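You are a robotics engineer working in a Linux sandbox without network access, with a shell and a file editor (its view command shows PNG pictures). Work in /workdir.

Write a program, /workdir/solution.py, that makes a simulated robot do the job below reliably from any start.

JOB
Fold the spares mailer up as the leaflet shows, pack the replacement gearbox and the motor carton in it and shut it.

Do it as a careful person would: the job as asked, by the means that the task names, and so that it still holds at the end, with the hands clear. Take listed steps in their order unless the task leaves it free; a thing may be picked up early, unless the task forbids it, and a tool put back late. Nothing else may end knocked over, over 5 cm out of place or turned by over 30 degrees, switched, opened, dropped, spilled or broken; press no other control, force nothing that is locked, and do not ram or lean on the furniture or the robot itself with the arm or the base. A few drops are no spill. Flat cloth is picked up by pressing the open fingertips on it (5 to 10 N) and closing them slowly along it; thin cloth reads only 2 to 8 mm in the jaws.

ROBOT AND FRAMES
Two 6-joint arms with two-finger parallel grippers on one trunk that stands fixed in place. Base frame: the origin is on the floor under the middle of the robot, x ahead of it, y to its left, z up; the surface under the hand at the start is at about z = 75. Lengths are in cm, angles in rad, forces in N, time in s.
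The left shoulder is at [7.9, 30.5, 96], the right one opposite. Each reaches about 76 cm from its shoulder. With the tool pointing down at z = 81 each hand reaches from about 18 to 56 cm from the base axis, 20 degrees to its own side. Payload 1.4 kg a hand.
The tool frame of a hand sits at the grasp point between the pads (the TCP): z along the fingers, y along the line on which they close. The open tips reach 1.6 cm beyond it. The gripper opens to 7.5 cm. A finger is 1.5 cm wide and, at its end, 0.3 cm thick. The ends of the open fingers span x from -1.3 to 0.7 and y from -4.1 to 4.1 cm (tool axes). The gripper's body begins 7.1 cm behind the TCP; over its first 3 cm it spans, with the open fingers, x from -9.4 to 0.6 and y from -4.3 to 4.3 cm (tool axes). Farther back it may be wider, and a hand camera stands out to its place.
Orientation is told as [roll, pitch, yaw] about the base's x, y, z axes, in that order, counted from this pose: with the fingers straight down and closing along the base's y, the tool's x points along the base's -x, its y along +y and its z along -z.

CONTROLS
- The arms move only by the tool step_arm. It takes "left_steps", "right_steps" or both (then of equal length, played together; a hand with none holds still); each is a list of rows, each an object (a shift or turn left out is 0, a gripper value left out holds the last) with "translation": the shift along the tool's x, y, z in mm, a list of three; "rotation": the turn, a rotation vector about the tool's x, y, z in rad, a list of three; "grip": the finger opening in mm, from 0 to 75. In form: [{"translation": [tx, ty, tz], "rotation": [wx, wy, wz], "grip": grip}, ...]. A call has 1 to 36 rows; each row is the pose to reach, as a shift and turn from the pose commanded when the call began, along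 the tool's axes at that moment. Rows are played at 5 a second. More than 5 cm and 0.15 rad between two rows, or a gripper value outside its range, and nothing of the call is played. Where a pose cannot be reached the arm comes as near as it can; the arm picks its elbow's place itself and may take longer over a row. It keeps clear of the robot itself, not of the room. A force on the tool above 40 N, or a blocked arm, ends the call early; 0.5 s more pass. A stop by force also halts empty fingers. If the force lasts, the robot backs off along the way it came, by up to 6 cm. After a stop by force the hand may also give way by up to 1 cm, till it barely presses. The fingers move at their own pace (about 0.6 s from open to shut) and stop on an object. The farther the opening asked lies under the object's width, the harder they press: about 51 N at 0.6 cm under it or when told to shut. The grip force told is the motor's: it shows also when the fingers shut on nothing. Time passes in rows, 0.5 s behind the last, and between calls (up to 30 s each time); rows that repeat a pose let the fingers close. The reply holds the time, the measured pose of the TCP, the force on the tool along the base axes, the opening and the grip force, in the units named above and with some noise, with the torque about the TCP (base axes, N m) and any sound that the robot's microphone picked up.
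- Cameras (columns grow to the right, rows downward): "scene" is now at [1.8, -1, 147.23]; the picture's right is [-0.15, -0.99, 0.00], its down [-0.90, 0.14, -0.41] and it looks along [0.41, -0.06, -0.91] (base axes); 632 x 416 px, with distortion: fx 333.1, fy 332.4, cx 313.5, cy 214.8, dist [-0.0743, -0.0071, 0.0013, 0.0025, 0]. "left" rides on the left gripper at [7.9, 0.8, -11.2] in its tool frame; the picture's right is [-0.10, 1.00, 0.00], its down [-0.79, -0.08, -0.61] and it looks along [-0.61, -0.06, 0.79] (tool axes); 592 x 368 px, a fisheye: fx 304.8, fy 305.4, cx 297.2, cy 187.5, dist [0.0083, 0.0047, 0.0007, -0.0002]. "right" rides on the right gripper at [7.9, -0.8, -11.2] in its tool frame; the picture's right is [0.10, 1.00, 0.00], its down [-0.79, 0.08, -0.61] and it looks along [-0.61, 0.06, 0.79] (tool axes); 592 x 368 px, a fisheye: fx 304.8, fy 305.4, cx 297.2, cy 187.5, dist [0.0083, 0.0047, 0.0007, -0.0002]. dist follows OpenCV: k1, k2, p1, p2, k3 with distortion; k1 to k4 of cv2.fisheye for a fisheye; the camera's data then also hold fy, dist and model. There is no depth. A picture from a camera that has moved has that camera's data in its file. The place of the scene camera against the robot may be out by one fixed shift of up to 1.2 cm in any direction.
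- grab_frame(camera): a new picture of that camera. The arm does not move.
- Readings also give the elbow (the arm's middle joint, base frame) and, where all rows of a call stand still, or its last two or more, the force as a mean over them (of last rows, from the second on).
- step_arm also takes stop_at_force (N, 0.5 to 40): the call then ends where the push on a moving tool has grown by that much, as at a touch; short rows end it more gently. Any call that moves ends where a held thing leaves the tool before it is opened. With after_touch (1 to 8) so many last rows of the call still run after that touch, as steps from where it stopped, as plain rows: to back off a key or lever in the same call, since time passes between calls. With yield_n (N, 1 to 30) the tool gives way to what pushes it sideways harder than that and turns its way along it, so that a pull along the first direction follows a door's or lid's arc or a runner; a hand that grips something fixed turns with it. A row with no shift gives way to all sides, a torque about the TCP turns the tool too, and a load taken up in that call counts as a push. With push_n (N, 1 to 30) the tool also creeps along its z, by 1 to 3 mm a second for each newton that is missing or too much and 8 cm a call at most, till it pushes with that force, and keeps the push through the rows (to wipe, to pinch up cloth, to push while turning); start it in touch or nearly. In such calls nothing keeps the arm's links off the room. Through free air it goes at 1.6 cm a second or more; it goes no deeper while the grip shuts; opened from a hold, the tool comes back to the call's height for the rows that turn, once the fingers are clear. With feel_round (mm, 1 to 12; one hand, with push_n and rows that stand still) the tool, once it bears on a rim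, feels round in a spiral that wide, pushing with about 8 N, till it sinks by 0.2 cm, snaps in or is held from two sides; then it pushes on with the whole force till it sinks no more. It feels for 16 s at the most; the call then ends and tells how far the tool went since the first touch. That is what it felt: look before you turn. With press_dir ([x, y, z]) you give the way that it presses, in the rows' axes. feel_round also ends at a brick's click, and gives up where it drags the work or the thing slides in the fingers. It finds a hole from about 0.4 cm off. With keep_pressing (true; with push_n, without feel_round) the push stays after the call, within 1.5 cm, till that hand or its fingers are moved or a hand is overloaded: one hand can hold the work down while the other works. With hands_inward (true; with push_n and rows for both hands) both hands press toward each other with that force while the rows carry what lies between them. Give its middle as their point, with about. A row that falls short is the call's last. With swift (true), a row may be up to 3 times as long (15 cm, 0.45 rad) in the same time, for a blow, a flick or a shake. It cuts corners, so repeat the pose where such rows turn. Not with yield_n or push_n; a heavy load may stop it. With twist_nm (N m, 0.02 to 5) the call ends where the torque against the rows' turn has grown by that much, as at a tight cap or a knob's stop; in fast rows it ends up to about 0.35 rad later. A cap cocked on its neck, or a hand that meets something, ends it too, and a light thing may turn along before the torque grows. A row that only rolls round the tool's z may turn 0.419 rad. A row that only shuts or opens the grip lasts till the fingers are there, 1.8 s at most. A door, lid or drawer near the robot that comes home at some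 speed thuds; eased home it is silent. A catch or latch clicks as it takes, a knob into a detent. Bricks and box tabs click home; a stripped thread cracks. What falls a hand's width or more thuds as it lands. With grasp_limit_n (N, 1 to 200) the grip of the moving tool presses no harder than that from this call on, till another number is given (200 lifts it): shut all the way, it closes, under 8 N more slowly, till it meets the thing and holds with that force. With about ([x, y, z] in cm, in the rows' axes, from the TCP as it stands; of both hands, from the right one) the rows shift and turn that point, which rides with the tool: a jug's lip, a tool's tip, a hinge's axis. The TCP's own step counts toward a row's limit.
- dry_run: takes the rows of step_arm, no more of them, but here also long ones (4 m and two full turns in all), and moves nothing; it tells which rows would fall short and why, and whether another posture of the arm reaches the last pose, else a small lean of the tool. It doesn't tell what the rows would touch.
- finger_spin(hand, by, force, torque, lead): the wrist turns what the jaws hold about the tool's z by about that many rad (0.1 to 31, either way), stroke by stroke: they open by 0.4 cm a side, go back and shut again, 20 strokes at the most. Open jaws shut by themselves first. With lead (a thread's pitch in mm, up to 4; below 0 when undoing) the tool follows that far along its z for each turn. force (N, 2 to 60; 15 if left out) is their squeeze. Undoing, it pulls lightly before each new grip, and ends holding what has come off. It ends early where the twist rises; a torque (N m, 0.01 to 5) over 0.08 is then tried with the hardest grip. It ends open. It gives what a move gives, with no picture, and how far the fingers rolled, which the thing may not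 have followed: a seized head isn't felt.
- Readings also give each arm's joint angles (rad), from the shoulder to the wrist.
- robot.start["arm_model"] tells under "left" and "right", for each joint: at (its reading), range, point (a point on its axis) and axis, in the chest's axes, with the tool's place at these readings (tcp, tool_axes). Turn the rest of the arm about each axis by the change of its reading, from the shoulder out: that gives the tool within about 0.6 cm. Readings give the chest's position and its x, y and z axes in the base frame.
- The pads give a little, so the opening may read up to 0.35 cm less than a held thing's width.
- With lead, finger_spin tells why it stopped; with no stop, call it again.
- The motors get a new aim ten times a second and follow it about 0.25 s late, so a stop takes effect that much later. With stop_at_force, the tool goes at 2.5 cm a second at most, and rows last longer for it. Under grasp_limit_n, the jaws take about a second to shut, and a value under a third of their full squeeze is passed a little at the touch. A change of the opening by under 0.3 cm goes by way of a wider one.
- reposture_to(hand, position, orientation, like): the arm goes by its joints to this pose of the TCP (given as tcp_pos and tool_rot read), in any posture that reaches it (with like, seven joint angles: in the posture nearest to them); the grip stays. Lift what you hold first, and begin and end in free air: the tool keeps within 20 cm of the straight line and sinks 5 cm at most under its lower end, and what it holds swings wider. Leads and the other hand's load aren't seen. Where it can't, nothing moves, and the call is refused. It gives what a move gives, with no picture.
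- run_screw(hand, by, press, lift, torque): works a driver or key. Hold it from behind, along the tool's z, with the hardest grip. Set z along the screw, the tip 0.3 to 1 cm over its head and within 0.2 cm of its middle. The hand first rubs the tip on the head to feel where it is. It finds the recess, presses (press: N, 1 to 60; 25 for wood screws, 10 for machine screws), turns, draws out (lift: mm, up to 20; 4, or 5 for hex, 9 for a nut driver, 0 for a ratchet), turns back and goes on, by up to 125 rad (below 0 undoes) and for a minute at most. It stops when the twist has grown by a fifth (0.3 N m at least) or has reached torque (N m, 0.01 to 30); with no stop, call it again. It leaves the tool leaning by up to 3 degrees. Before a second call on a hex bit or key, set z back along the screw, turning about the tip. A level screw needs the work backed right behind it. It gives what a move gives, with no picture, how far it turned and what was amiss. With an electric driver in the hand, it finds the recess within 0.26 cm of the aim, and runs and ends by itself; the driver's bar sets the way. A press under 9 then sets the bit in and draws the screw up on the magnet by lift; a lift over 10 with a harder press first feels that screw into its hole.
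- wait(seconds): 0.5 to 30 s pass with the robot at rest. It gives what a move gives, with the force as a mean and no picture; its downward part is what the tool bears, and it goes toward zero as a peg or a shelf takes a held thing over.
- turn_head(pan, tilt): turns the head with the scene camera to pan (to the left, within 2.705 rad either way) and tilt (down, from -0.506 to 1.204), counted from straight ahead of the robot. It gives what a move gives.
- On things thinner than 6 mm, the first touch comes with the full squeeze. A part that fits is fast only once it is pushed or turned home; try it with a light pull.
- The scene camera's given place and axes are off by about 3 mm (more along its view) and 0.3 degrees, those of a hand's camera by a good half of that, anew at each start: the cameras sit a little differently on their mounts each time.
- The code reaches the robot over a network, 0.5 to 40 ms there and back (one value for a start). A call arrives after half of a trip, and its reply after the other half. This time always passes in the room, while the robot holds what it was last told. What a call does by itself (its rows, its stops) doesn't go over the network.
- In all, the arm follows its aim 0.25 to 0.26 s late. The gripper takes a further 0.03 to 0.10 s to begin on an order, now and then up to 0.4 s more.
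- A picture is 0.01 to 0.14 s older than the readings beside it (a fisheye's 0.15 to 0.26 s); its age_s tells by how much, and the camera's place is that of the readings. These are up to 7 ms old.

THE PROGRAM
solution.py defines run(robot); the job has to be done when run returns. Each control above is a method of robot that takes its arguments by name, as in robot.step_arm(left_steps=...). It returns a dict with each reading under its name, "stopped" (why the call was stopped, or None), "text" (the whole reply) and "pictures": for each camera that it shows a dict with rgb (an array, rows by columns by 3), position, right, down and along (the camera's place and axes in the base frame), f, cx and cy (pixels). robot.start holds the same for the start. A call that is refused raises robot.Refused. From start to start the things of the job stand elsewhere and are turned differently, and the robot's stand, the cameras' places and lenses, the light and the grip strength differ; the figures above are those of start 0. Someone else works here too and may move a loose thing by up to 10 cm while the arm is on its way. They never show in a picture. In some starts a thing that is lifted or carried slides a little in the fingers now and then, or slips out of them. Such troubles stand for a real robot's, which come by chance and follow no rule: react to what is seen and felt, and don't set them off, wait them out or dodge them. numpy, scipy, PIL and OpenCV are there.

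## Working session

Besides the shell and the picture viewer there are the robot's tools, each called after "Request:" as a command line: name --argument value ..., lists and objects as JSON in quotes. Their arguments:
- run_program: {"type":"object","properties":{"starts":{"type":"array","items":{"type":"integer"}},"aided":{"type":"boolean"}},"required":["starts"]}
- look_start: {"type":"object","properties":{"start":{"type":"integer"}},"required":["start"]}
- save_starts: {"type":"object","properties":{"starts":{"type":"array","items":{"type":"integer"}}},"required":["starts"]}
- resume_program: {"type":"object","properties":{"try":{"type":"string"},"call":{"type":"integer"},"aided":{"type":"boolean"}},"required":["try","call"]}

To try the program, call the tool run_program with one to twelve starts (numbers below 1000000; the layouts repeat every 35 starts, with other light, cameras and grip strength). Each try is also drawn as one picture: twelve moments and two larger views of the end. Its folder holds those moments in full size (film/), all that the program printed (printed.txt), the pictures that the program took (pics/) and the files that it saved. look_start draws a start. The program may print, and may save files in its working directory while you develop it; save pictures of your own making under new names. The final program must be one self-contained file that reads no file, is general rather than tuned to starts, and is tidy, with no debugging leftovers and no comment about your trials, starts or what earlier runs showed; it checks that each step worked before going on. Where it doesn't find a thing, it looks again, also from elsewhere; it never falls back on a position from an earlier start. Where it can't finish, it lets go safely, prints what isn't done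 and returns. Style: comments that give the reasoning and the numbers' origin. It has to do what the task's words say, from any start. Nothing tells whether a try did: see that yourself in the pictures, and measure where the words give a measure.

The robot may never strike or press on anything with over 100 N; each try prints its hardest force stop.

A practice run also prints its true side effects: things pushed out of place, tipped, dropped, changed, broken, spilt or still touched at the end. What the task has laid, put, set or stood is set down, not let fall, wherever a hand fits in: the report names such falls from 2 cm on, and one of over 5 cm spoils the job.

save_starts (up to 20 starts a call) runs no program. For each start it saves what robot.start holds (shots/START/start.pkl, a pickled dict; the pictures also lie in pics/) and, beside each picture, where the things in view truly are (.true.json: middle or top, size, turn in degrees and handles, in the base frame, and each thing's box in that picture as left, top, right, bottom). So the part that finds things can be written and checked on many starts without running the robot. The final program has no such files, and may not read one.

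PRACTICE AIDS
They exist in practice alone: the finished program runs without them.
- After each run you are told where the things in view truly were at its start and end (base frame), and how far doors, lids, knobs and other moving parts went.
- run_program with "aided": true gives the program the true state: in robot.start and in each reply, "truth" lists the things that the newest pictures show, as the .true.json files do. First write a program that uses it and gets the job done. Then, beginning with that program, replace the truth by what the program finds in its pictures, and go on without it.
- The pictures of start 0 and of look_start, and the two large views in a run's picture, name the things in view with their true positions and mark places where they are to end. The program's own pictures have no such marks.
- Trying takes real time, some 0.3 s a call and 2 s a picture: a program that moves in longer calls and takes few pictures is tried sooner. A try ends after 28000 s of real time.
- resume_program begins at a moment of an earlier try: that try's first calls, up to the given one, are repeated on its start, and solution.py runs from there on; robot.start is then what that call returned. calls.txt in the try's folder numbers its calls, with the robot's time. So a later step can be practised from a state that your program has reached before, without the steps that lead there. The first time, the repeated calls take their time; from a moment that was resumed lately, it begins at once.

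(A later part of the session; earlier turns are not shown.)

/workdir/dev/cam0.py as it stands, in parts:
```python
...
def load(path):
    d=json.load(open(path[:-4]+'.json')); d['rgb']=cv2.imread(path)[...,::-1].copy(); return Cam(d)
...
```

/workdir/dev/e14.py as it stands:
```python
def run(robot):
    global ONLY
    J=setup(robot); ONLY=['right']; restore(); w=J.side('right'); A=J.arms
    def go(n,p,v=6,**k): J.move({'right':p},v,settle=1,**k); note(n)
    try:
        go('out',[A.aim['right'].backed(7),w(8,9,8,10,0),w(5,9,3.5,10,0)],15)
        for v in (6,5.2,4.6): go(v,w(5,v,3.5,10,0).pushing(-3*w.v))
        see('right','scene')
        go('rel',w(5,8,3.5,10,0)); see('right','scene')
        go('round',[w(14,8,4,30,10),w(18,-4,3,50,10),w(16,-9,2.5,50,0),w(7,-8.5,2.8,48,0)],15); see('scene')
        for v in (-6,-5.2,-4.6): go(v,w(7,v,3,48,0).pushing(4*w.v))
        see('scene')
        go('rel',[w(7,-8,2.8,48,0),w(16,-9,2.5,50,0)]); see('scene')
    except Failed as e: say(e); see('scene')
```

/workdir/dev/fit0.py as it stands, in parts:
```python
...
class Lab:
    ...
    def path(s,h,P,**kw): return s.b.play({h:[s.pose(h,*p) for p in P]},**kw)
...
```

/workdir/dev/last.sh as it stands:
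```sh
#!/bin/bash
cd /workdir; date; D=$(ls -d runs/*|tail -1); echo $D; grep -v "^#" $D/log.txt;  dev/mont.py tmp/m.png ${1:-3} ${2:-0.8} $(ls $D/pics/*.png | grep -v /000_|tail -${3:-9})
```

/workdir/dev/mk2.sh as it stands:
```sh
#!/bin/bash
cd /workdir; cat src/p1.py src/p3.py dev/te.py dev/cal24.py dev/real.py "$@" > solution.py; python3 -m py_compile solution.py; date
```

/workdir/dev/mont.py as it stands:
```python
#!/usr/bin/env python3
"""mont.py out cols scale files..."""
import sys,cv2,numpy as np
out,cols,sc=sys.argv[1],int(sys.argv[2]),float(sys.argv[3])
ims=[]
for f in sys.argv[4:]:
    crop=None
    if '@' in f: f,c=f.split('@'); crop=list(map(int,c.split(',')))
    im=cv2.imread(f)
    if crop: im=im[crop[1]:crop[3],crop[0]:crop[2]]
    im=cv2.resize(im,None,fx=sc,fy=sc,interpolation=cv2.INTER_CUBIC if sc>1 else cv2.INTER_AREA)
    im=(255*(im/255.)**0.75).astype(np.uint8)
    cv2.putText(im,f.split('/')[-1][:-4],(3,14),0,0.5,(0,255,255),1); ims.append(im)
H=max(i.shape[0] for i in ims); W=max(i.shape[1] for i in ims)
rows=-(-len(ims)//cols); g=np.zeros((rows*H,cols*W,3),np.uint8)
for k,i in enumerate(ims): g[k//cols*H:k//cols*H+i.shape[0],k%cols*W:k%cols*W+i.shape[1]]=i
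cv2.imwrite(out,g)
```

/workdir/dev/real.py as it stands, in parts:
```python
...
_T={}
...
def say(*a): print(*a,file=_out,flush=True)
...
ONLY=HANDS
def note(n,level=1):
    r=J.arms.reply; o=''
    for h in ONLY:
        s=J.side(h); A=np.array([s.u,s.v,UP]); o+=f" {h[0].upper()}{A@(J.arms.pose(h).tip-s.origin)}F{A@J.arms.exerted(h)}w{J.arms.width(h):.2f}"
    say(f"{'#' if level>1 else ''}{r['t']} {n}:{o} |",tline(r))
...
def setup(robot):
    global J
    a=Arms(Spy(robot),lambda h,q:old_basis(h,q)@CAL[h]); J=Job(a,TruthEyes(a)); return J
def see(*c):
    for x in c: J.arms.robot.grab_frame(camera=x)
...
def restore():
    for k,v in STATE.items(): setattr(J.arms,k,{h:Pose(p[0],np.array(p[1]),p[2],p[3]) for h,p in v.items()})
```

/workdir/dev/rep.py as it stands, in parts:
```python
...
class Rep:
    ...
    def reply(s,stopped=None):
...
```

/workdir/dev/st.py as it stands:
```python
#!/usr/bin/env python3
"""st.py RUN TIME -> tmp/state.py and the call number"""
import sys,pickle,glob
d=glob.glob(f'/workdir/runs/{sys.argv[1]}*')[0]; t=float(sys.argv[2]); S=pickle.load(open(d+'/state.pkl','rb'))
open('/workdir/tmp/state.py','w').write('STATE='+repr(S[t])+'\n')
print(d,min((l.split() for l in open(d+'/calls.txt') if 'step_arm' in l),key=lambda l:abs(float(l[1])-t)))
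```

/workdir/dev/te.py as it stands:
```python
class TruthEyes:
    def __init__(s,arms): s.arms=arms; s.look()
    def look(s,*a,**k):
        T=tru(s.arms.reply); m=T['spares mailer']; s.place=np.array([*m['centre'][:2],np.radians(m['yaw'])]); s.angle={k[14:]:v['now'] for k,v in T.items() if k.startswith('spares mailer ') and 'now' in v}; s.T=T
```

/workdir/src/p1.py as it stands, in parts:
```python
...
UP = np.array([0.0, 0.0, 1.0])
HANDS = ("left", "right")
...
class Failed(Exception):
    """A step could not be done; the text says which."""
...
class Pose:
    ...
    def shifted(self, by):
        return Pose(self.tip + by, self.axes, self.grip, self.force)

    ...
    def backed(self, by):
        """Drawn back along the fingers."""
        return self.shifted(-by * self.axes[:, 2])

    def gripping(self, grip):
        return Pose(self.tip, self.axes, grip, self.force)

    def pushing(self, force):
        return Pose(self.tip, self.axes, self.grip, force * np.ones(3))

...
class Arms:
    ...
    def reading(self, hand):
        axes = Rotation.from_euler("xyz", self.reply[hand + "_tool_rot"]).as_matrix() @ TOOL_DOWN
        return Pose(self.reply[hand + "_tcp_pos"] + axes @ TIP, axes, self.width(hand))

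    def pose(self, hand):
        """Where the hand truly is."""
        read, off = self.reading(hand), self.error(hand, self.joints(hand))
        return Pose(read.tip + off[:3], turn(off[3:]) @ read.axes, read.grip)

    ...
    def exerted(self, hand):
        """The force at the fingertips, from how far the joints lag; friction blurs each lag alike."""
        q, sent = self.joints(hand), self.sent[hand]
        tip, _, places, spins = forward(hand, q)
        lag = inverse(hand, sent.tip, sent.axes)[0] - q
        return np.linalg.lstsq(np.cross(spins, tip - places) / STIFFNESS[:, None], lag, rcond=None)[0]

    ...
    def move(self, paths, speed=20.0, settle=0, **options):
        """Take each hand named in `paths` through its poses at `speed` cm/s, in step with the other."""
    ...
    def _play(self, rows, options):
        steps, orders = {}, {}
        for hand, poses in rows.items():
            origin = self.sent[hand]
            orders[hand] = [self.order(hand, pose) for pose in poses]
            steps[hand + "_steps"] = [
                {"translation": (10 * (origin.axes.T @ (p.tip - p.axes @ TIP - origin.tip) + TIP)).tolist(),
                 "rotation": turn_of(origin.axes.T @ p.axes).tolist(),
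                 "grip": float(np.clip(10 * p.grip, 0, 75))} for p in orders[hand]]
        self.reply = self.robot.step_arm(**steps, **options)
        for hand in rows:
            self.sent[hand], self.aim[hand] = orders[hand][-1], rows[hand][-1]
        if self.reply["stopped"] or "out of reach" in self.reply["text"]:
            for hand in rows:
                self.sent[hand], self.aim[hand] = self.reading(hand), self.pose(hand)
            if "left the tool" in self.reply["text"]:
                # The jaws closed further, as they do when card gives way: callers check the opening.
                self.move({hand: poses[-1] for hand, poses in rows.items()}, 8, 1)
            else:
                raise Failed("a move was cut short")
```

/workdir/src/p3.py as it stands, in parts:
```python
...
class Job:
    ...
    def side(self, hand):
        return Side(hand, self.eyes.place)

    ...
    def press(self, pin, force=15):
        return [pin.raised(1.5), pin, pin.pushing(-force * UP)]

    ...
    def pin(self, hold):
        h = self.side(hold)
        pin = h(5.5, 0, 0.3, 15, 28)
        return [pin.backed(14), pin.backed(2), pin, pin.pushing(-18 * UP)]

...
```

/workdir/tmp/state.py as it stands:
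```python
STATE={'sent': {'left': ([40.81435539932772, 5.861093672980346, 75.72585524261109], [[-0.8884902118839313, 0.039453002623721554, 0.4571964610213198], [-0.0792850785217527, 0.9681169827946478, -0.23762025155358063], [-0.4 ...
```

```bash
cd /workdir && python3 - <<'E'
s=open('src/p1.py').read()
a=s.index("""        if self.reply["stopped"] or "out of reach" in self.reply["text"]:""")
s=s[:a]+'''        if self.reply["stopped"] or "out of reach" in self.reply["text"]:
            aim = dict(self.aim)
            for hand in HANDS if self.reply["stopped"] else rows:      # a stop slackens both arms
                self.sent[hand], self.aim[hand] = self.reading(hand), self.pose(hand).gripping(aim[hand].grip)
            if "left the tool" not in self.reply["text"]:
                raise Failed("a move was cut short")
            self.move(aim, 10, 1)   # the jaws closed further, as they do when card gives way
'''
open('src/p1.py','w').write(s)
s=open('dev/e14.py').read()
s=s.replace("        go('out'","        A.sent['left']=A.reading('left'); J.move({'left':J.pin('left')[-1]},8)\n        go('out'")
open('dev/e14.py','w').write(s)
E
dev/mk2.sh tmp/state.py dev/e14.py
```

```text
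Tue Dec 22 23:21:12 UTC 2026
```

Request:
resume_program --try "032_start24" --call 111 --aided true

```text
start 24: the program ran to its end; ended at 185 s after 18 calls; force stops 0; side effects: spares box is still touched; picture: runs/034_start24/film.png
truly, at the start (base frame, cm): spares mailer middle [37.6, -1.3, 75.1], turned -107.0 degrees; replacement gearbox middle [55.8, 15.9, 76.0], turned 77.0 degrees; spares mailer inside top [38.0, -1.4, 75.3], turned -107.0 degrees; motor carton middle [53.0, -25.1, 76.0], turned 6.0 degrees; spares mailer right inner wall middle [32.2, -18.7, 75.1], turned to -0.0 degrees (shut 90.0, open 0.0); spares mailer left inner wall middle [43.0, 16.2, 75.1], turned to -0.0 degrees (shut 90.0, open 0.0); clipboard middle [45.5, 71.0, 75.9], turned -84.0 degrees; spares mailer left front ear middle [33.6, 11.0, 75.1], turned to -0.0 degrees (shut 90.0, open 0.0); spares mailer right wall top middle [33.2, -15.7, 75.1], turned to -0.0 degrees (shut 90.0, open 0.0); spares mailer left wall top middle [42.1, 13.1, 75.1], turned to -0.0 degrees (shut 90.0, open 0.0); packing box middle [-7.0, 63.0, 79.0], turned 3.0 degrees; spares mailer left outer wall middle [41.1, 10.0, 75.1], turned to -0.0 degrees (shut 90.0, open 0.0); spares mailer right outer wall middle [34.1, -12.6, 75.1], turned to -0.0 degrees (shut 90.0, open 0.0); packing box lid middle [-7.5, 72.0, 89.0], turned to 105.0 degrees (shut 0.0, open 120.0); spares mailer right back ear middle [41.6, -13.5, 75.1], turned to 0.0 degrees (shut 90.0, open 0.0)
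truly, at the end (base frame, cm): spares mailer middle [42.2, 0.8, 75.1], turned -89.0 degrees; replacement gearbox middle [56.4, 24.0, 76.0], turned 64.0 degrees; spares mailer inside top [42.6, 0.8, 75.3], turned -89.0 degrees; motor carton middle [53.0, -25.1, 76.0], turned 6.0 degrees; spares mailer left front ear middle [36.7, 11.3, 77.8], turned to -0.9 degrees (shut 90.0, open 0.0); spares mailer left outer wall middle [42.1, 12.6, 75.2], turned to 0.1 degrees (shut 90.0, open 0.0); spares mailer front wall middle [36.8, 0.8, 78.0], turned to 73.9 degrees (shut 90.0, open 0.0); spares mailer left back ear middle [48.2, 11.4, 77.5], turned to -1.0 degrees (shut 90.0, open 0.0); spares mailer back wall middle [48.4, 0.9, 77.7], turned to 59.7 degrees (shut 90.0, open 0.0); spares mailer left wall top middle [42.1, 15.9, 75.2], turned to 0.1 degrees (shut 90.0, open 0.0); spares mailer right back ear middle [46.6, -7.6, 78.6], turned to 89.0 degrees (shut 90.0, open 0.0); spares mailer right lid wing middle [50.8, -8.9, 84.6], turned to 11.0 degrees (shut 90.0, open 0.0); spares mailer right outer wall middle [42.3, -8.0, 78.1], turned to 89.3 degrees (shut 90.0, open 0.0); spares mailer right wall top middle [42.3, -7.7, 81.1], turned to 80.4 degrees (shut 90.0, open 0.0); spares mailer right inner wall middle [42.3, -7.3, 78.3], turned to 98.8 degrees (shut 90.0, open 0.0); spares mailer left inner wall middle [42.0, 19.1, 75.2], turned to 0.0 degrees (shut 90.0, open 0.0)
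truly, parts that move: spares mailer right inner wall turns from 90 (shut) to 0 (open) degrees: -0 at the start, -0 to 98.8 on the way, 98.8 at the end; spares mailer left inner wall turns from 90 (shut) to 0 (open) degrees: -0 at the start, -0 to -0 on the way, 0 at the end; spares mailer left front ear turns from 90 (shut) to 0 (open) degrees: -0 at the start, -0.9 to -0 on the way, -0.9 at the end; spares mailer right wall top turns from 90 (shut) to 0 (open) degrees: -0 at the start, -0 to 80.4 on the way, 80.4 at the end; spares mailer left wall top turns from 90 (shut) to 0 (open) degrees: -0 at the start, -0 to 0.1 on the way, 0.1 at the end; spares mailer left outer wall turns from 90 (shut) to 0 (open) degrees: -0 at the start, -0 to 0.2 on the way, 0.1 at the end; spares mailer right outer wall turns from 90 (shut) to 0 (open) degrees: -0 at the start, -0 to 89.3 on the way, 89.3 at the end; packing box lid turns from 0 (shut) to 120 (open) degrees: 105 at the start, 105 to 105 on the way, 105 at the end
```

```bash
cd /workdir && dev/last.sh
```

```text
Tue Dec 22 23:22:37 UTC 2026
runs/034_start24
168.5 out: R[5.3 9.2 3.8]F[-1.1 -0.2 -2.5]w0.00 | M[41.9, 0.6, 75.1] -92.0 tilt0 F=58 B=64 rfe=89 rbe=89 ro=89 rt=80 ri=99
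170.2 6: R[5.6 7.3 4.5]F[-2.5 -4.2 -5.5]w0.00 | M[42.0, 0.6, 75.1] -91.0 tilt0 F=74 B=64 rfe=89 rbe=89 ro=89 rt=80 ri=99
171.2 5.2: R[5.6 7.2 4.5]F[-2.2 -5.4 -5.8]w0.00 | M[42.0, 0.6, 75.1] -91.0 tilt0 F=74 B=64 rfe=89 rbe=89 ro=89 rt=80 ri=99
172.1 4.6: R[5.7 7.2 4.6]F[-2.1 -6.2 -5.6]w0.00 | M[42.0, 0.6, 75.1] -91.0 tilt0 F=74 B=64 rfe=89 rbe=89 ro=89 rt=80 ri=99
173.9 rel: R[5.  8.4 3.7]F[-0.2 -0.8 -1.4]w0.00 | M[42.0, 0.6, 75.1] -91.0 tilt0 F=74 B=64 rfe=89 rbe=89 ro=89 rt=80 ri=99
177.7 round: R[ 8.2 -8.8  2.2]F[-2.5 -0.4 -1.5]w0.00 | M[42.2, 0.7, 75.1] -89.0 tilt0 F=74 B=63 rfe=89 rbe=89 ro=89 rt=80 ri=99 rw=3
179.5 -6: R[ 8.  -6.2  2.6]F[-2.6  3.5 -1.5]w0.00 | M[42.2, 0.7, 75.1] -90.0 tilt0 F=74 B=66 rfe=89 rbe=89 ro=89 rt=80 ri=99 rw=23
180.4 -5.2: R[ 8.  -5.8  2.6]F[-2.6  4.4 -1.4]w0.00 | M[42.1, 0.7, 75.1] -90.0 tilt0 F=74 B=66 rfe=89 rbe=89 ro=89 rt=80 ri=99 rw=25
181.3 -4.6: R[ 8.1 -5.5  2.6]F[-2.4  4.8 -1.1]w0.00 | M[41.9, 0.7, 75.1] -91.0 tilt0 F=74 B=66 rfe=89 rbe=89 ro=89 rt=80 ri=99 rw=26
184.7 rel: R[15.9 -9.   2.7]F[0.5 0.9 0.4]w0.00 | M[42.2, 0.8, 75.1] -89.0 tilt0 F=74 B=60 rfe=89 rbe=89 ro=89 rt=80 ri=99 rw=11
```

```bash
cd /workdir && python3 - <<'E'
import json
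T=json.load(open('shots/24/pics/000_scene.true.json')) if __import__('os').path.exists('shots/24/pics/000_scene.true.json') else None
import glob
for f in glob.glob('shots/2[0-4]/pics/*.true.json')[:6]:
    t=json.load(open(f)); t=t['things'] if isinstance(t,dict) else t
    for x in t:
        if 'right front ear' in x['name'] or 'right wall top' in x['name']: print(x)
E
cat > dev/e14.py <<'E'
def run(robot):
    global ONLY
    J=setup(robot); restore(); w=J.side('right'); h=J.side('left'); A=J.arms
    def go(n,p,v=6,**k): J.move({'right':p},v,settle=1,**k); note(n)
    try:
        A.sent['left']=A.reading('left'); pin=h(0,3.5,.3,35,3)
        go('out',[A.aim['right'].backed(7),w(12,11,8,30,10),w(0,10,4,35,20)],15)
        J.move({'left':[h(4,2,2,25,15)]+J.press(pin,10)},8)
        for f in (3,7,11,15,19):
            J.move({'right':w(0,5.6,4.5,35,20).pushing(-f*w.v),'left':pin.pushing(-10*UP+f*w.v)},5,settle=1); note(f)
            if _T['spares mailer front wall']['now']>84: break
        see('right','left')
        J.move({'right':w(0,9,4,35,20),'left':pin.pushing(-10*UP)},5,settle=1); note('rel'); see('right','left','scene')
    except Failed as e: say(e); see('scene')
E
dev/mk2.sh tmp/state.py dev/e14.py
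```

```text
{'name': 'spares mailer right wall top', 'centre': [19.5, -28.7, 75.1], 'moves': 'turns', 'axis': [-0.92, 0.39, 0.0], 'pivot': [19.6, -28.4, 75.1], 'now': -0.0, 'shut_open': [90.0, 0.0], 'box': [437, 301, 444, 324]}
{'name': 'spares mailer right wall top', 'centre': [19.5, -28.7, 75.1], 'moves': 'turns', 'axis': [-0.92, 0.39, 0.0], 'pivot': [19.6, -28.4, 75.1], 'now': -0.0, 'shut_open': [90.0, 0.0], 'box': [287, -33, 331, 40]}
{'name': 'spares mailer right wall top', 'centre': [19.5, -28.7, 75.1], 'moves': 'turns', 'axis': [-0.92, 0.39, 0.0], 'pivot': [19.6, -28.4, 75.1], 'now': -0.0, 'shut_open': [90.0, 0.0], 'box': [73, 4, 105, 75]}
{'name': 'spares mailer right wall top', 'centre': [29.0, 5.4, 75.1], 'moves': 'turns', 'axis': [0.46, 0.89, 0.0], 'pivot': [29.3, 5.2, 75.1], 'now': -0.0, 'shut_open': [90.0, 0.0], 'box': [281, 253, 319, 278]}
{'name': 'spares mailer right front ear', 'centre': [36.5, 9.9, 75.1], 'handles': [[35.0, 10.2, 75.1]], 'moves': 'turns', 'axis': [0.46, 0.89, 0.0], 'pivot': [38.4, 9.1, 75.1], 'now': -0.0, 'shut_open': [90.0, 0.0], 'box': [272, 217, 297, 244]}
{'name': 'spares mailer right wall top', 'centre': [29.0, 5.4, 75.1], 'moves': 'turns', 'axis': [0.46, 0.89, 0.0], 'pivot': [29.3, 5.2, 75.1], 'now': -0.0, 'shut_open': [90.0, 0.0], 'box': [419, 34, 472, 88]}
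{'name': 'spares mailer right front ear', 'centre': [36.5, 9.9, 75.1], 'handles': [[35.0, 10.2, 75.1]], 'moves': 'turns', 'axis': [0.46, 0.89, 0.0], 'pivot': [38.4, 9.1, 75.1], 'now': -0.0, 'shut_open': [90.0, 0.0], 'box': [435, 101, 478, 149]}
{'name': 'spares mailer right wall top', 'centre': [29.0, 5.4, 75.1], 'moves': 'turns', 'axis': [0.46, 0.89, 0.0], 'pivot': [29.3, 5.2, 75.1], 'now': -0.0, 'shut_open': [90.0, 0.0], 'box': [160, 49, 230, 83]}
{'name': 'spares mailer right front ear', 'centre': [36.5, 9.9, 75.1], 'handles': [[35.0, 10.2, 75.1]], 'moves': 'turns', 'axis': [0.46, 0.89, 0.0], 'pivot': [38.4, 9.1, 75.1], 'now': -0.0, 'shut_open': [90.0, 0.0], 'box': [219, 93, 262, 136]}
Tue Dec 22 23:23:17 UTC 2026
```

Request:
resume_program --try "032_start24" --call 111 --aided true

```text
start 24: the program ran to its end; ended at 184 s after 13 calls; force stops 0; side effects: spares box is still touched; picture: runs/035_start24/film.png
truly, at the start (base frame, cm): spares mailer middle [37.6, -1.3, 75.1], turned -107.0 degrees; replacement gearbox middle [55.8, 15.9, 76.0], turned 77.0 degrees; spares mailer inside top [38.0, -1.4, 75.3], turned -107.0 degrees; motor carton middle [53.0, -25.1, 76.0], turned 6.0 degrees; spares mailer right inner wall middle [32.2, -18.7, 75.1], turned to -0.0 degrees (shut 90.0, open 0.0); spares mailer left inner wall middle [43.0, 16.2, 75.1], turned to -0.0 degrees (shut 90.0, open 0.0); clipboard middle [45.5, 71.0, 75.9], turned -84.0 degrees; spares mailer left front ear middle [33.6, 11.0, 75.1], turned to -0.0 degrees (shut 90.0, open 0.0); spares mailer right wall top middle [33.2, -15.7, 75.1], turned to -0.0 degrees (shut 90.0, open 0.0); spares mailer left wall top middle [42.1, 13.1, 75.1], turned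 to -0.0 degrees (shut 90.0, open 0.0); packing box middle [-7.0, 63.0, 79.0], turned 3.0 degrees; spares mailer left outer wall middle [41.1, 10.0, 75.1], turned to -0.0 degrees (shut 90.0, open 0.0); spares mailer right outer wall middle [34.1, -12.6, 75.1], turned to -0.0 degrees (shut 90.0, open 0.0); packing box lid middle [-7.5, 72.0, 89.0], turned to 105.0 degrees (shut 0.0, open 120.0); spares mailer right back ear middle [41.6, -13.5, 75.1], turned to 0.0 degrees (shut 90.0, open 0.0)
truly, at the end (base frame, cm): spares mailer middle [33.8, 1.0, 75.1], turned -106.0 degrees; replacement gearbox middle [56.4, 24.0, 76.0], turned 64.0 degrees; spares mailer inside top [34.2, 0.9, 75.3], turned -106.0 degrees; motor carton middle [53.0, -25.1, 76.0], turned 6.0 degrees; spares mailer front wall middle [27.9, 2.7, 77.7], turned to 60.5 degrees (shut 90.0, open 0.0); spares mailer right inner wall middle [31.5, -6.9, 78.3], turned to 98.7 degrees (shut 90.0, open 0.0); spares mailer right wall top middle [31.4, -7.3, 81.1], turned to 80.5 degrees (shut 90.0, open 0.0); spares mailer right outer wall middle [31.3, -7.5, 78.1], turned to 88.8 degrees (shut 90.0, open 0.0); spares mailer right front ear middle [27.3, -6.0, 78.6], turned to 88.7 degrees (shut 90.0, open 0.0); spares mailer back wall middle [39.9, -0.8, 77.6], turned to 54.1 degrees (shut 90.0, open 0.0); spares mailer left front ear middle [30.9, 12.8, 77.6], turned to -0.9 degrees (shut 90.0, open 0.0); spares mailer left outer wall middle [37.0, 12.3, 75.2], turned to 0.7 degrees (shut 90.0, open 0.0); spares mailer lid middle [44.2, -2.0, 83.5], turned to -1.8 degrees (shut 90.0, open 0.0); spares mailer left back ear middle [42.8, 9.3, 77.4], turned to -1.0 degrees (shut 90.0, open 0.0); spares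 mailer left wall top middle [38.0, 15.5, 75.2], turned to -0.1 degrees (shut 90.0, open 0.0); spares mailer right lid wing middle [41.4, -11.4, 83.5], turned to 0.3 degrees (shut 90.0, open 0.0)
truly, parts that move: spares mailer right inner wall turns from 90 (shut) to 0 (open) degrees: -0 at the start, -0 to 98.8 on the way, 98.7 at the end; spares mailer left inner wall turns from 90 (shut) to 0 (open) degrees: -0 at the start, -0 to -0 on the way, 0 at the end; spares mailer left front ear turns from 90 (shut) to 0 (open) degrees: -0 at the start, -0.9 to -0 on the way, -0.9 at the end; spares mailer right wall top turns from 90 (shut) to 0 (open) degrees: -0 at the start, -0 to 80.5 on the way, 80.5 at the end; spares mailer left wall top turns from 90 (shut) to 0 (open) degrees: -0 at the start, -0.1 to 0.1 on the way, -0.1 at the end; spares mailer left outer wall turns from 90 (shut) to 0 (open) degrees: -0 at the start, -0 to 0.7 on the way, 0.7 at the end; spares mailer right outer wall turns from 90 (shut) to 0 (open) degrees: -0 at the start, -0 to 89 on the way, 88.8 at the end; packing box lid turns from 0 (shut) to 120 (open) degrees: 105 at the start, 105 to 105 on the way, 105 at the end
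```

```bash
cd /workdir && dev/last.sh
```

```text
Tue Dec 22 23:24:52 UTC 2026
runs/035_start24
167.4 out: L[5.2 0.5 0.8]F[0.1 0.2 0.2]w0.00 R[-0.1  9.9  4. ]F[0.7 0.2 0.5]w0.00 | M[41.9, 0.6, 75.1] -92.0 tilt0 F=61 B=64 rfe=89 rbe=89 ro=89 rt=80 ri=99
172.7 3: L[0.6 4.2 0.2]F[ -2.1   2.2 -11.5]w0.00 R[-0.2  3.5  5.5]F[ 0.1  0.  -0.2]w0.00 | M[41.8, 0.5, 75.1] -92.0 tilt0 F=61 B=64 LID=13 rfe=89 rbe=89 ro=89 rt=80 ri=99
174.5 7: L[0.5 5.4 0.2]F[ -1.7   5.2 -11.8]w0.00 R[-0.1  1.1  6.5]F[0.5 0.1 0.8]w0.00 | M[40.8, 0.5, 75.1] -92.0 tilt0 F=61 B=64 LID=13 rfe=89 rbe=89 ro=89 rt=80 ri=99
   ! 176.0 ['the left forearm leant on something, up to 5 N']
176.0 11: L[0.2 7.6 0.2]F[ -0.1   7.1 -11.2]w0.00 R[ 0.1 -1.5  7.9]F[1.1 0.2 1.2]w0.00 | M[38.8, 0.3, 75.1] -97.0 tilt0 F=61 B=63 LID=11 rfe=89 rbe=89 ro=89 rt=80 ri=99
   ! 177.6 ['the left forearm leant on something, up to 8 N']
177.6 15: L[ 0.8 11.6  0.4]F[ -0.6   7.7 -12. ]w0.00 R[ 0.4 -3.6  9.3]F[ 1.  -0.   1.3]w0.00 | M[34.9, 0.6, 75.1] -99.0 tilt0 F=60 B=54 LID=2 rfe=89 rbe=89 ro=89 rt=80 ri=99
179.1 19: L[ 1.6 15.5  0.5]F[ -0.3   7.7 -10.5]w0.00 R[ 0.4 -5.9 11.2]F[ 2.  -0.1  1.6]w0.00 | M[31.0, 1.5, 75.1] -103.0 tilt0 F=60 B=54 LID=-19 rfe=89 rbe=89 ro=89 rt=80 ri=99
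183.8 rel: L[ 1.6 11.6  0.3]F[ -3.1  -8.2 -15.7]w0.00 R[0.  8.8 3.9]F[0.6 0.5 1. ]w0.00 | M[33.8, 1.0, 75.1] -106.0 tilt0 F=60 B=54 LID=-2 rfe=89 rbe=89 ro=89 rt=80 ri=99
```

```bash
cd /workdir && cat > dev/e14.py <<'E'
def run(robot):
    global ONLY
    J=setup(robot); restore(); w=J.side('right'); h=J.side('left'); A=J.arms
    def go(n,p,v=6,**k): J.move({'right':p},v,settle=1,**k); note(n)
    try:
        A.sent['left']=A.reading('left'); pin=h(0,2.3,.3,35,15)
        go('out',[A.aim['right'].backed(7),w(12,11,8,30,10),w(0,10,3,35,35)],15)
        J.move({'left':[h(4,2,2,25,15)]+J.press(pin,14)},8)
        for f in (2,5,8,12,16,20):
            J.move({'right':w(0,5.9,3.3,35,28).pushing(-f*w.v),'left':pin.pushing(-14*UP+.7*f*w.v)},5,settle=1); note(f)
            if _T['spares mailer front wall']['now']>84 or (f>4 and A.exerted('right')@w.v>-2): break
        see('right','left')
        J.move({'right':w(0,9,3,35,35),'left':pin.pushing(-10*UP)},5,settle=1); note('rel'); see('right','left','scene')
    except Failed as e: say(e); see('scene')
E
dev/mk2.sh tmp/state.py dev/e14.py
```

```text
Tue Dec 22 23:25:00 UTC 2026
```

Request:
resume_program --try "032_start24" --call 111 --aided true

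```text
start 24: the program ran to its end; ended at 167 s after 2 calls; force stops 0; side effects: none; picture: runs/036_start24/film.png
truly, at the start (base frame, cm): spares mailer middle [37.6, -1.3, 75.1], turned -107.0 degrees; replacement gearbox middle [55.8, 15.9, 76.0], turned 77.0 degrees; spares mailer inside top [38.0, -1.4, 75.3], turned -107.0 degrees; motor carton middle [53.0, -25.1, 76.0], turned 6.0 degrees; spares mailer right inner wall middle [32.2, -18.7, 75.1], turned to -0.0 degrees (shut 90.0, open 0.0); spares mailer left inner wall middle [43.0, 16.2, 75.1], turned to -0.0 degrees (shut 90.0, open 0.0); clipboard middle [45.5, 71.0, 75.9], turned -84.0 degrees; spares mailer left front ear middle [33.6, 11.0, 75.1], turned to -0.0 degrees (shut 90.0, open 0.0); spares mailer right wall top middle [33.2, -15.7, 75.1], turned to -0.0 degrees (shut 90.0, open 0.0); spares mailer left wall top middle [42.1, 13.1, 75.1], turned to -0.0 degrees (shut 90.0, open 0.0); packing box middle [-7.0, 63.0, 79.0], turned 3.0 degrees; spares mailer left outer wall middle [41.1, 10.0, 75.1], turned to -0.0 degrees (shut 90.0, open 0.0); spares mailer right outer wall middle [34.1, -12.6, 75.1], turned to -0.0 degrees (shut 90.0, open 0.0); packing box lid middle [-7.5, 72.0, 89.0], turned to 105.0 degrees (shut 0.0, open 120.0); spares mailer right back ear middle [41.6, -13.5, 75.1], turned to 0.0 degrees (shut 90.0, open 0.0)
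truly, at the end (base frame, cm): spares mailer middle [41.9, 0.6, 75.1], turned -92.0 degrees; replacement gearbox middle [56.4, 24.0, 76.0], turned 64.0 degrees; spares mailer inside top [42.3, 0.5, 75.3], turned -92.0 degrees; motor carton middle [53.0, -25.1, 76.0], turned 6.0 degrees; spares mailer left outer wall middle [42.3, 12.4, 75.2], turned to 0.2 degrees (shut 90.0, open 0.0); spares mailer left front ear middle [36.2, 11.2, 77.6], turned to -0.9 degrees (shut 90.0, open 0.0); spares mailer front wall middle [35.8, 0.7, 77.7], turned to 60.6 degrees (shut 90.0, open 0.0); spares mailer right front ear middle [37.4, -7.8, 78.6], turned to 88.8 degrees (shut 90.0, open 0.0); spares mailer left back ear middle [48.1, 10.9, 77.6], turned to -1.0 degrees (shut 90.0, open 0.0); spares mailer back wall middle [47.9, 0.4, 77.8], turned to 63.6 degrees (shut 90.0, open 0.0); spares mailer left wall top middle [42.4, 15.6, 75.2], turned to 0.1 degrees (shut 90.0, open 0.0); spares mailer right wall top middle [41.7, -8.0, 81.1], turned to 80.4 degrees (shut 90.0, open 0.0); spares mailer right inner wall middle [41.7, -7.6, 78.3], turned to 98.7 degrees (shut 90.0, open 0.0); spares mailer right outer wall middle [41.7, -8.3, 78.1], turned to 89.0 degrees (shut 90.0, open 0.0); spares mailer left inner wall middle [42.4, 18.8, 75.2], turned to 0.0 degrees (shut 90.0, open 0.0); spares mailer left lid wing middle [50.5, 10.1, 84.8], turned to 0.3 degrees (shut 90.0, open 0.0)
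truly, parts that move: spares mailer right inner wall turns from 90 (shut) to 0 (open) degrees: -0 at the start, -0 to 98.7 on the way, 98.7 at the end; spares mailer left inner wall turns from 90 (shut) to 0 (open) degrees: -0 at the start, -0 to -0 on the way, 0 at the end; spares mailer left front ear turns from 90 (shut) to 0 (open) degrees: -0 at the start, -0.9 to -0 on the way, -0.9 at the end; spares mailer right wall top turns from 90 (shut) to 0 (open) degrees: -0 at the start, -0 to 80.4 on the way, 80.4 at the end; spares mailer left wall top turns from 90 (shut) to 0 (open) degrees: -0 at the start, -0 to 0.1 on the way, 0.1 at the end; spares mailer left outer wall turns from 90 (shut) to 0 (open) degrees: -0 at the start, -0 to 0.2 on the way, 0.2 at the end; spares mailer right outer wall turns from 90 (shut) to 0 (open) degrees: -0 at the start, -0 to 89 on the way, 89 at the end; packing box lid turns from 0 (shut) to 120 (open) degrees: 105 at the start, 105 to 105 on the way, 105 at the end
```

```bash
cd /workdir && dev/last.sh
```

```text
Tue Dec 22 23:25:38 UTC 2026
runs/036_start24
   ! 166.9 ["right hand out of reach, approached as far as the arm can: row 12 (row 12: the arm would meet the robot's body; short by 2.9 cm and 0.087 rad)"]
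a move was cut short
```

```bash
cd /workdir && sed -i 's/w(0,10,3,35,35)/w(0,10,1.2,25,15)/; s/w(0,5.9,3.3,35,28)/w(0,6.3,1.5,25,25)/; s/w(0,9,3,35,35)/w(0,10,1.2,25,15)/' dev/e14.py; dev/mk2.sh tmp/state.py dev/e14.py
```

```text
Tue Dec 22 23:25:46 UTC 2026
```

Request:
resume_program --try "032_start24" --call 111 --aided true

```text
start 24: the program ran to its end; ended at 177 s after 7 calls; force stops 1, the hardest at 40 N; side effects: none; picture: runs/037_start24/film.png
truly, at the start (base frame, cm): spares mailer middle [37.6, -1.3, 75.1], turned -107.0 degrees; replacement gearbox middle [55.8, 15.9, 76.0], turned 77.0 degrees; spares mailer inside top [38.0, -1.4, 75.3], turned -107.0 degrees; motor carton middle [53.0, -25.1, 76.0], turned 6.0 degrees; spares mailer right inner wall middle [32.2, -18.7, 75.1], turned to -0.0 degrees (shut 90.0, open 0.0); spares mailer left inner wall middle [43.0, 16.2, 75.1], turned to -0.0 degrees (shut 90.0, open 0.0); clipboard middle [45.5, 71.0, 75.9], turned -84.0 degrees; spares mailer left front ear middle [33.6, 11.0, 75.1], turned to -0.0 degrees (shut 90.0, open 0.0); spares mailer right wall top middle [33.2, -15.7, 75.1], turned to -0.0 degrees (shut 90.0, open 0.0); spares mailer left wall top middle [42.1, 13.1, 75.1], turned to -0.0 degrees (shut 90.0, open 0.0); packing box middle [-7.0, 63.0, 79.0], turned 3.0 degrees; spares mailer left outer wall middle [41.1, 10.0, 75.1], turned to -0.0 degrees (shut 90.0, open 0.0); spares mailer right outer wall middle [34.1, -12.6, 75.1], turned to -0.0 degrees (shut 90.0, open 0.0); packing box lid middle [-7.5, 72.0, 89.0], turned to 105.0 degrees (shut 0.0, open 120.0); spares mailer right back ear middle [41.6, -13.5, 75.1], turned to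 0.0 degrees (shut 90.0, open 0.0)
truly, at the end (base frame, cm): spares mailer middle [43.7, 0.9, 75.1], turned -85.0 degrees; replacement gearbox middle [56.4, 24.0, 76.0], turned 64.0 degrees; spares mailer inside top [44.1, 1.0, 75.3], turned -85.0 degrees; motor carton middle [53.0, -25.1, 76.0], turned 6.0 degrees; spares mailer front wall middle [38.3, 0.5, 78.0], turned to 75.0 degrees (shut 90.0, open 0.0); spares mailer right front ear middle [41.0, -7.8, 78.4], turned to 89.1 degrees (shut 90.0, open 0.0); spares mailer back wall middle [49.6, 1.4, 77.8], turned to 63.5 degrees (shut 90.0, open 0.0); spares mailer left front ear middle [37.4, 10.9, 77.8], turned to -0.9 degrees (shut 90.0, open 0.0); spares mailer right inner wall middle [44.3, -7.2, 78.3], turned to 100.2 degrees (shut 90.0, open 0.0); spares mailer right outer wall middle [44.4, -7.9, 78.1], turned to 89.2 degrees (shut 90.0, open 0.0); spares mailer right wall top middle [44.4, -7.6, 81.1], turned to 79.0 degrees (shut 90.0, open 0.0); spares mailer left outer wall middle [42.7, 12.7, 75.2], turned to 0.6 degrees (shut 90.0, open 0.0); spares mailer right back ear middle [48.5, -7.2, 78.5], turned to 89.0 degrees (shut 90.0, open 0.0); spares mailer left back ear middle [48.7, 11.9, 77.6], turned to -1.0 degrees (shut 90.0, open 0.0); spares mailer lid middle [51.9, 1.6, 84.8], turned to 13.5 degrees (shut 90.0, open 0.0); spares mailer left wall top middle [42.4, 16.0, 75.2], turned to -0.0 degrees (shut 90.0, open 0.0)
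truly, parts that move: spares mailer right inner wall turns from 90 (shut) to 0 (open) degrees: -0 at the start, -0 to 100.2 on the way, 100.2 at the end; spares mailer left inner wall turns from 90 (shut) to 0 (open) degrees: -0 at the start, -0 to -0 on the way, 0 at the end; spares mailer left front ear turns from 90 (shut) to 0 (open) degrees: -0 at the start, -0.9 to -0 on the way, -0.9 at the end; spares mailer right wall top turns from 90 (shut) to 0 (open) degrees: -0 at the start, -0 to 80.5 on the way, 79 at the end; spares mailer left wall top turns from 90 (shut) to 0 (open) degrees: -0 at the start, -0 to 0.1 on the way, -0 at the end; spares mailer left outer wall turns from 90 (shut) to 0 (open) degrees: -0 at the start, -0 to 0.9 on the way, 0.6 at the end; spares mailer right outer wall turns from 90 (shut) to 0 (open) degrees: -0 at the start, -0 to 89.3 on the way, 89.2 at the end; packing box lid turns from 0 (shut) to 120 (open) degrees: 105 at the start, 105 to 105 on the way, 105 at the end
```

```bash
cd /workdir && dev/last.sh
```

```text
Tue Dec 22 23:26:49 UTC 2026
runs/037_start24
167.4 out: L[5.2 0.5 0.8]F[0.  0.1 0.1]w0.00 R[ 0.  10.   1.2]F[ 0.2 -0.3 -0.6]w0.00 | M[42.5, 0.7, 75.1] -91.0 tilt0 F=60 B=64 LID=14 rfe=89 rbe=89 ro=89 rt=80 ri=99
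172.8 2: L[0.6 2.9 0.2]F[ -2.4   0.4 -16.4]w0.00 R[0.2 7.6 1.4]F[-3.8 -6.3 -5.4]w0.00 | M[42.6, 0.6, 75.1] -91.0 tilt0 F=74 B=64 LID=14 rfe=89 rbe=89 ro=89 rt=80 ri=99
174.2 5: L[0.6 3.1 0.1]F[ -2.3   2.5 -16.4]w0.00 R[0.3 7.3 1.5]F[-3.3 -8.  -4.6]w0.00 | M[42.6, 0.6, 75.1] -91.0 tilt0 F=75 B=64 LID=14 rfe=89 rbe=89 ro=89 rt=80 ri=99
175.5 8: L[0.6 3.1 0. ]F[ -2.4   4.6 -16. ]w0.00 R[0.4 6.7 1.6]F[-3.5 -9.7 -4.3]w0.00 | M[42.8, 0.7, 75.1] -90.0 tilt0 F=75 B=64 LID=14 rfe=89 rbe=89 ro=89 rt=80 ri=99
   ! 176.8 ['stopped in row 4 (left hand): the force on the tool passed its limit at 40 N (the readings are from after the stop); the commanded pose is now the measured one']
a move was cut short
```

```bash
cd /workdir
grep -n " 51.4 " runs/027_start24/calls.txt; cat > dev/e15.py <<'E'
def run(robot):
    global ONLY
    J=setup(robot); A=J.arms; w=J.side('left'); ONLY=['left']; A.aim['left'].grip=0; p=A.aim['left']; see('scene')
    def wait(s):
        A.reply=A.robot.wait(seconds=s); note(f'wait {s}')
    def cycle():
        J.move({'left':[p.shifted(4*w.u+4*UP),p.shifted(11*w.u+4*UP)]},10); note('free'); wait(3)
        J.move({'left':[p.shifted(4*w.u+4*UP),p.shifted(2*UP),p]},10); note('back')
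    try:
        cycle(); cycle(); wait(30); cycle(); wait(30); wait(30); cycle()
    except Failed as e: say(e); see('scene')
E
dev/mk2.sh dev/e15.py
```

```text
31:31 51.4 s step_arm
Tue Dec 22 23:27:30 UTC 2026
```

Request:
resume_program --try "027_start24" --call 31 --aided true

```text
start 24: the program ran to its end; ended at 174 s after 16 calls; force stops 0; side effects: spares box is still touched; spares box front is still touched; picture: runs/038_start24/film.png
truly, at the start (base frame, cm): spares mailer middle [37.6, -1.3, 75.1], turned -107.0 degrees; replacement gearbox middle [55.8, 15.9, 76.0], turned 77.0 degrees; spares mailer inside top [38.0, -1.4, 75.3], turned -107.0 degrees; motor carton middle [53.0, -25.1, 76.0], turned 6.0 degrees; spares mailer right inner wall middle [32.2, -18.7, 75.1], turned to -0.0 degrees (shut 90.0, open 0.0); spares mailer left inner wall middle [43.0, 16.2, 75.1], turned to -0.0 degrees (shut 90.0, open 0.0); clipboard middle [45.5, 71.0, 75.9], turned -84.0 degrees; spares mailer left front ear middle [33.6, 11.0, 75.1], turned to -0.0 degrees (shut 90.0, open 0.0); spares mailer right wall top middle [33.2, -15.7, 75.1], turned to -0.0 degrees (shut 90.0, open 0.0); spares mailer left wall top middle [42.1, 13.1, 75.1], turned to -0.0 degrees (shut 90.0, open 0.0); packing box middle [-7.0, 63.0, 79.0], turned 3.0 degrees; spares mailer left outer wall middle [41.1, 10.0, 75.1], turned to -0.0 degrees (shut 90.0, open 0.0); spares mailer right outer wall middle [34.1, -12.6, 75.1], turned to -0.0 degrees (shut 90.0, open 0.0); packing box lid middle [-7.5, 72.0, 89.0], turned to 105.0 degrees (shut 0.0, open 120.0); spares mailer right back ear middle [41.6, -13.5, 75.1], turned to 0.0 degrees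 (shut 90.0, open 0.0)
truly, at the end (base frame, cm): spares mailer middle [37.5, 1.2, 75.1], turned -174.0 degrees; replacement gearbox middle [57.4, 15.7, 76.0], turned 100.0 degrees; spares mailer inside top [37.5, 0.8, 75.3], turned -174.0 degrees; motor carton middle [53.0, -25.1, 76.0], turned 6.0 degrees; spares mailer front wall middle [37.2, 3.7, 77.1], turned to 138.0 degrees (shut 90.0, open 0.0); spares mailer back wall middle [38.2, -6.4, 75.2], turned to 0.1 degrees (shut 90.0, open 0.0); spares mailer right front ear middle [26.8, 2.8, 77.2], turned to -5.3 degrees (shut 90.0, open 0.0); spares mailer right back ear middle [27.8, -7.3, 75.2], turned to 0.4 degrees (shut 90.0, open 0.0); spares mailer right outer wall middle [25.7, 0.0, 75.2], turned to 0.1 degrees (shut 90.0, open 0.0); spares mailer lid middle [39.0, -13.7, 76.0], turned to 10.9 degrees (shut 90.0, open 0.0); spares mailer right wall top middle [22.5, -0.3, 75.2], turned to -0.0 degrees (shut 90.0, open 0.0); spares mailer right lid wing middle [29.2, -14.6, 76.0], turned to 0.2 degrees (shut 90.0, open 0.0); spares mailer left back ear middle [48.7, -5.2, 75.2], turned to 0.6 degrees (shut 90.0, open 0.0); spares mailer left front ear middle [47.7, 4.9, 77.2], turned to -5.3 degrees (shut 90.0, open 0.0); spares mailer left outer wall middle [49.2, 2.3, 75.2], turned to 0.0 degrees (shut 90.0, open 0.0); spares mailer right inner wall middle [19.3, -0.6, 75.2], turned to -0.0 degrees (shut 90.0, open 0.0)
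truly, parts that move: spares mailer right inner wall turns from 90 (shut) to 0 (open) degrees: -0 at the start, -0 to -0 on the way, -0 at the end; spares mailer left inner wall turns from 90 (shut) to 0 (open) degrees: -0 at the start, -0 to -0 on the way, -0 at the end; spares mailer left front ear turns from 90 (shut) to 0 (open) degrees: -0 at the start, -9.9 to 0.1 on the way, -5.3 at the end; spares mailer right wall top turns from 90 (shut) to 0 (open) degrees: -0 at the start, -0 to -0 on the way, -0 at the end; spares mailer left wall top turns from 90 (shut) to 0 (open) degrees: -0 at the start, -0 to 0.1 on the way, 0.1 at the end; spares mailer left outer wall turns from 90 (shut) to 0 (open) degrees: -0 at the start, -0 to 0.6 on the way, 0 at the end; spares mailer right outer wall turns from 90 (shut) to 0 (open) degrees: -0 at the start, -0 to 0.7 on the way, 0.1 at the end; packing box lid turns from 0 (shut) to 120 (open) degrees: 105 at the start, 105 to 105 on the way, 105 at the end
```

```bash
cd /workdir && dev/last.sh
```

```text
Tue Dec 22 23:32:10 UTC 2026
runs/038_start24
53.4 free: L[12.6  3.5  5.9]F[ 6.9  1.4 11.9]w0.00 | M[37.5, 1.3, 75.1] -174.0 tilt0 F=70 LID=11
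57.0 wait 3: L[12.7  3.5  6. ]F[ 5.9  1.2 10.4]w0.00 | M[37.5, 1.3, 75.1] -174.0 tilt0 F=70 LID=11
59.3 back: L[0.7 3.5 3.8]F[ 1.  -1.4 -0.8]w0.00 | M[37.5, 1.3, 75.1] -174.0 tilt0 F=140 LID=11 lfe=-9 rfe=-9
61.2 free: L[12.7  3.3  5.8]F[ 6.7  1.4 11.6]w0.00 | M[37.5, 1.3, 75.1] -174.0 tilt0 F=74 LID=11
64.8 wait 3: L[12.7  3.3  5.8]F[ 6.7  1.4 11.6]w0.00 | M[37.5, 1.3, 75.1] -174.0 tilt0 F=74 LID=11
67.1 back: L[2.  3.7 2.8]F[-1.1 -0.6  0.4]w0.00 | M[37.5, 1.3, 75.1] -174.0 tilt0 F=138 LID=11 lfe=-6 rfe=-6
97.6 wait 30: L[1.9 3.7 2.7]F[ 0.  -0.7  1.2]w0.00 | M[37.5, 1.2, 75.1] -174.0 tilt0 F=139 LID=11 lfe=-10 rfe=-10
99.5 free: L[12.7  3.4  5.9]F[ 6.   1.3 10.7]w0.00 | M[37.5, 1.2, 75.1] -174.0 tilt0 F=83 LID=11
103.1 wait 3: L[12.7  3.4  5.9]F[ 6.   1.3 10.7]w0.00 | M[37.5, 1.2, 75.1] -174.0 tilt0 F=83 LID=11
105.4 back: L[1.9 3.6 2.8]F[-0.9 -0.8  0.2]w0.00 | M[37.5, 1.2, 75.1] -174.0 tilt0 F=138 LID=11 lfe=-6 rfe=-6
135.9 wait 30: L[1.9 3.6 2.8]F[-0.2 -0.9  0.9]w0.00 | M[37.5, 1.2, 75.1] -174.0 tilt0 F=139 LID=11 lfe=-9 rfe=-9
166.5 wait 30: L[1.8 3.6 2.7]F[ 0.2 -0.9  1.3]w0.00 | M[37.5, 1.2, 75.1] -174.0 tilt0 F=140 LID=11 lfe=-10 rfe=-10
168.4 free: L[12.7  3.4  5.8]F[ 6.   1.4 10.8]w0.00 | M[37.5, 1.2, 75.1] -174.0 tilt0 F=83 LID=11
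171.9 wait 3: L[12.7  3.4  5.8]F[ 6.1  1.4 10.8]w0.00 | M[37.5, 1.2, 75.1] -174.0 tilt0 F=83 LID=11
174.2 back: L[1.9 3.7 2.8]F[-0.5 -0.8  0.7]w0.00 | M[37.5, 1.2, 75.1] -174.0 tilt0 F=138 LID=11 lfe=-5 rfe=-5
```

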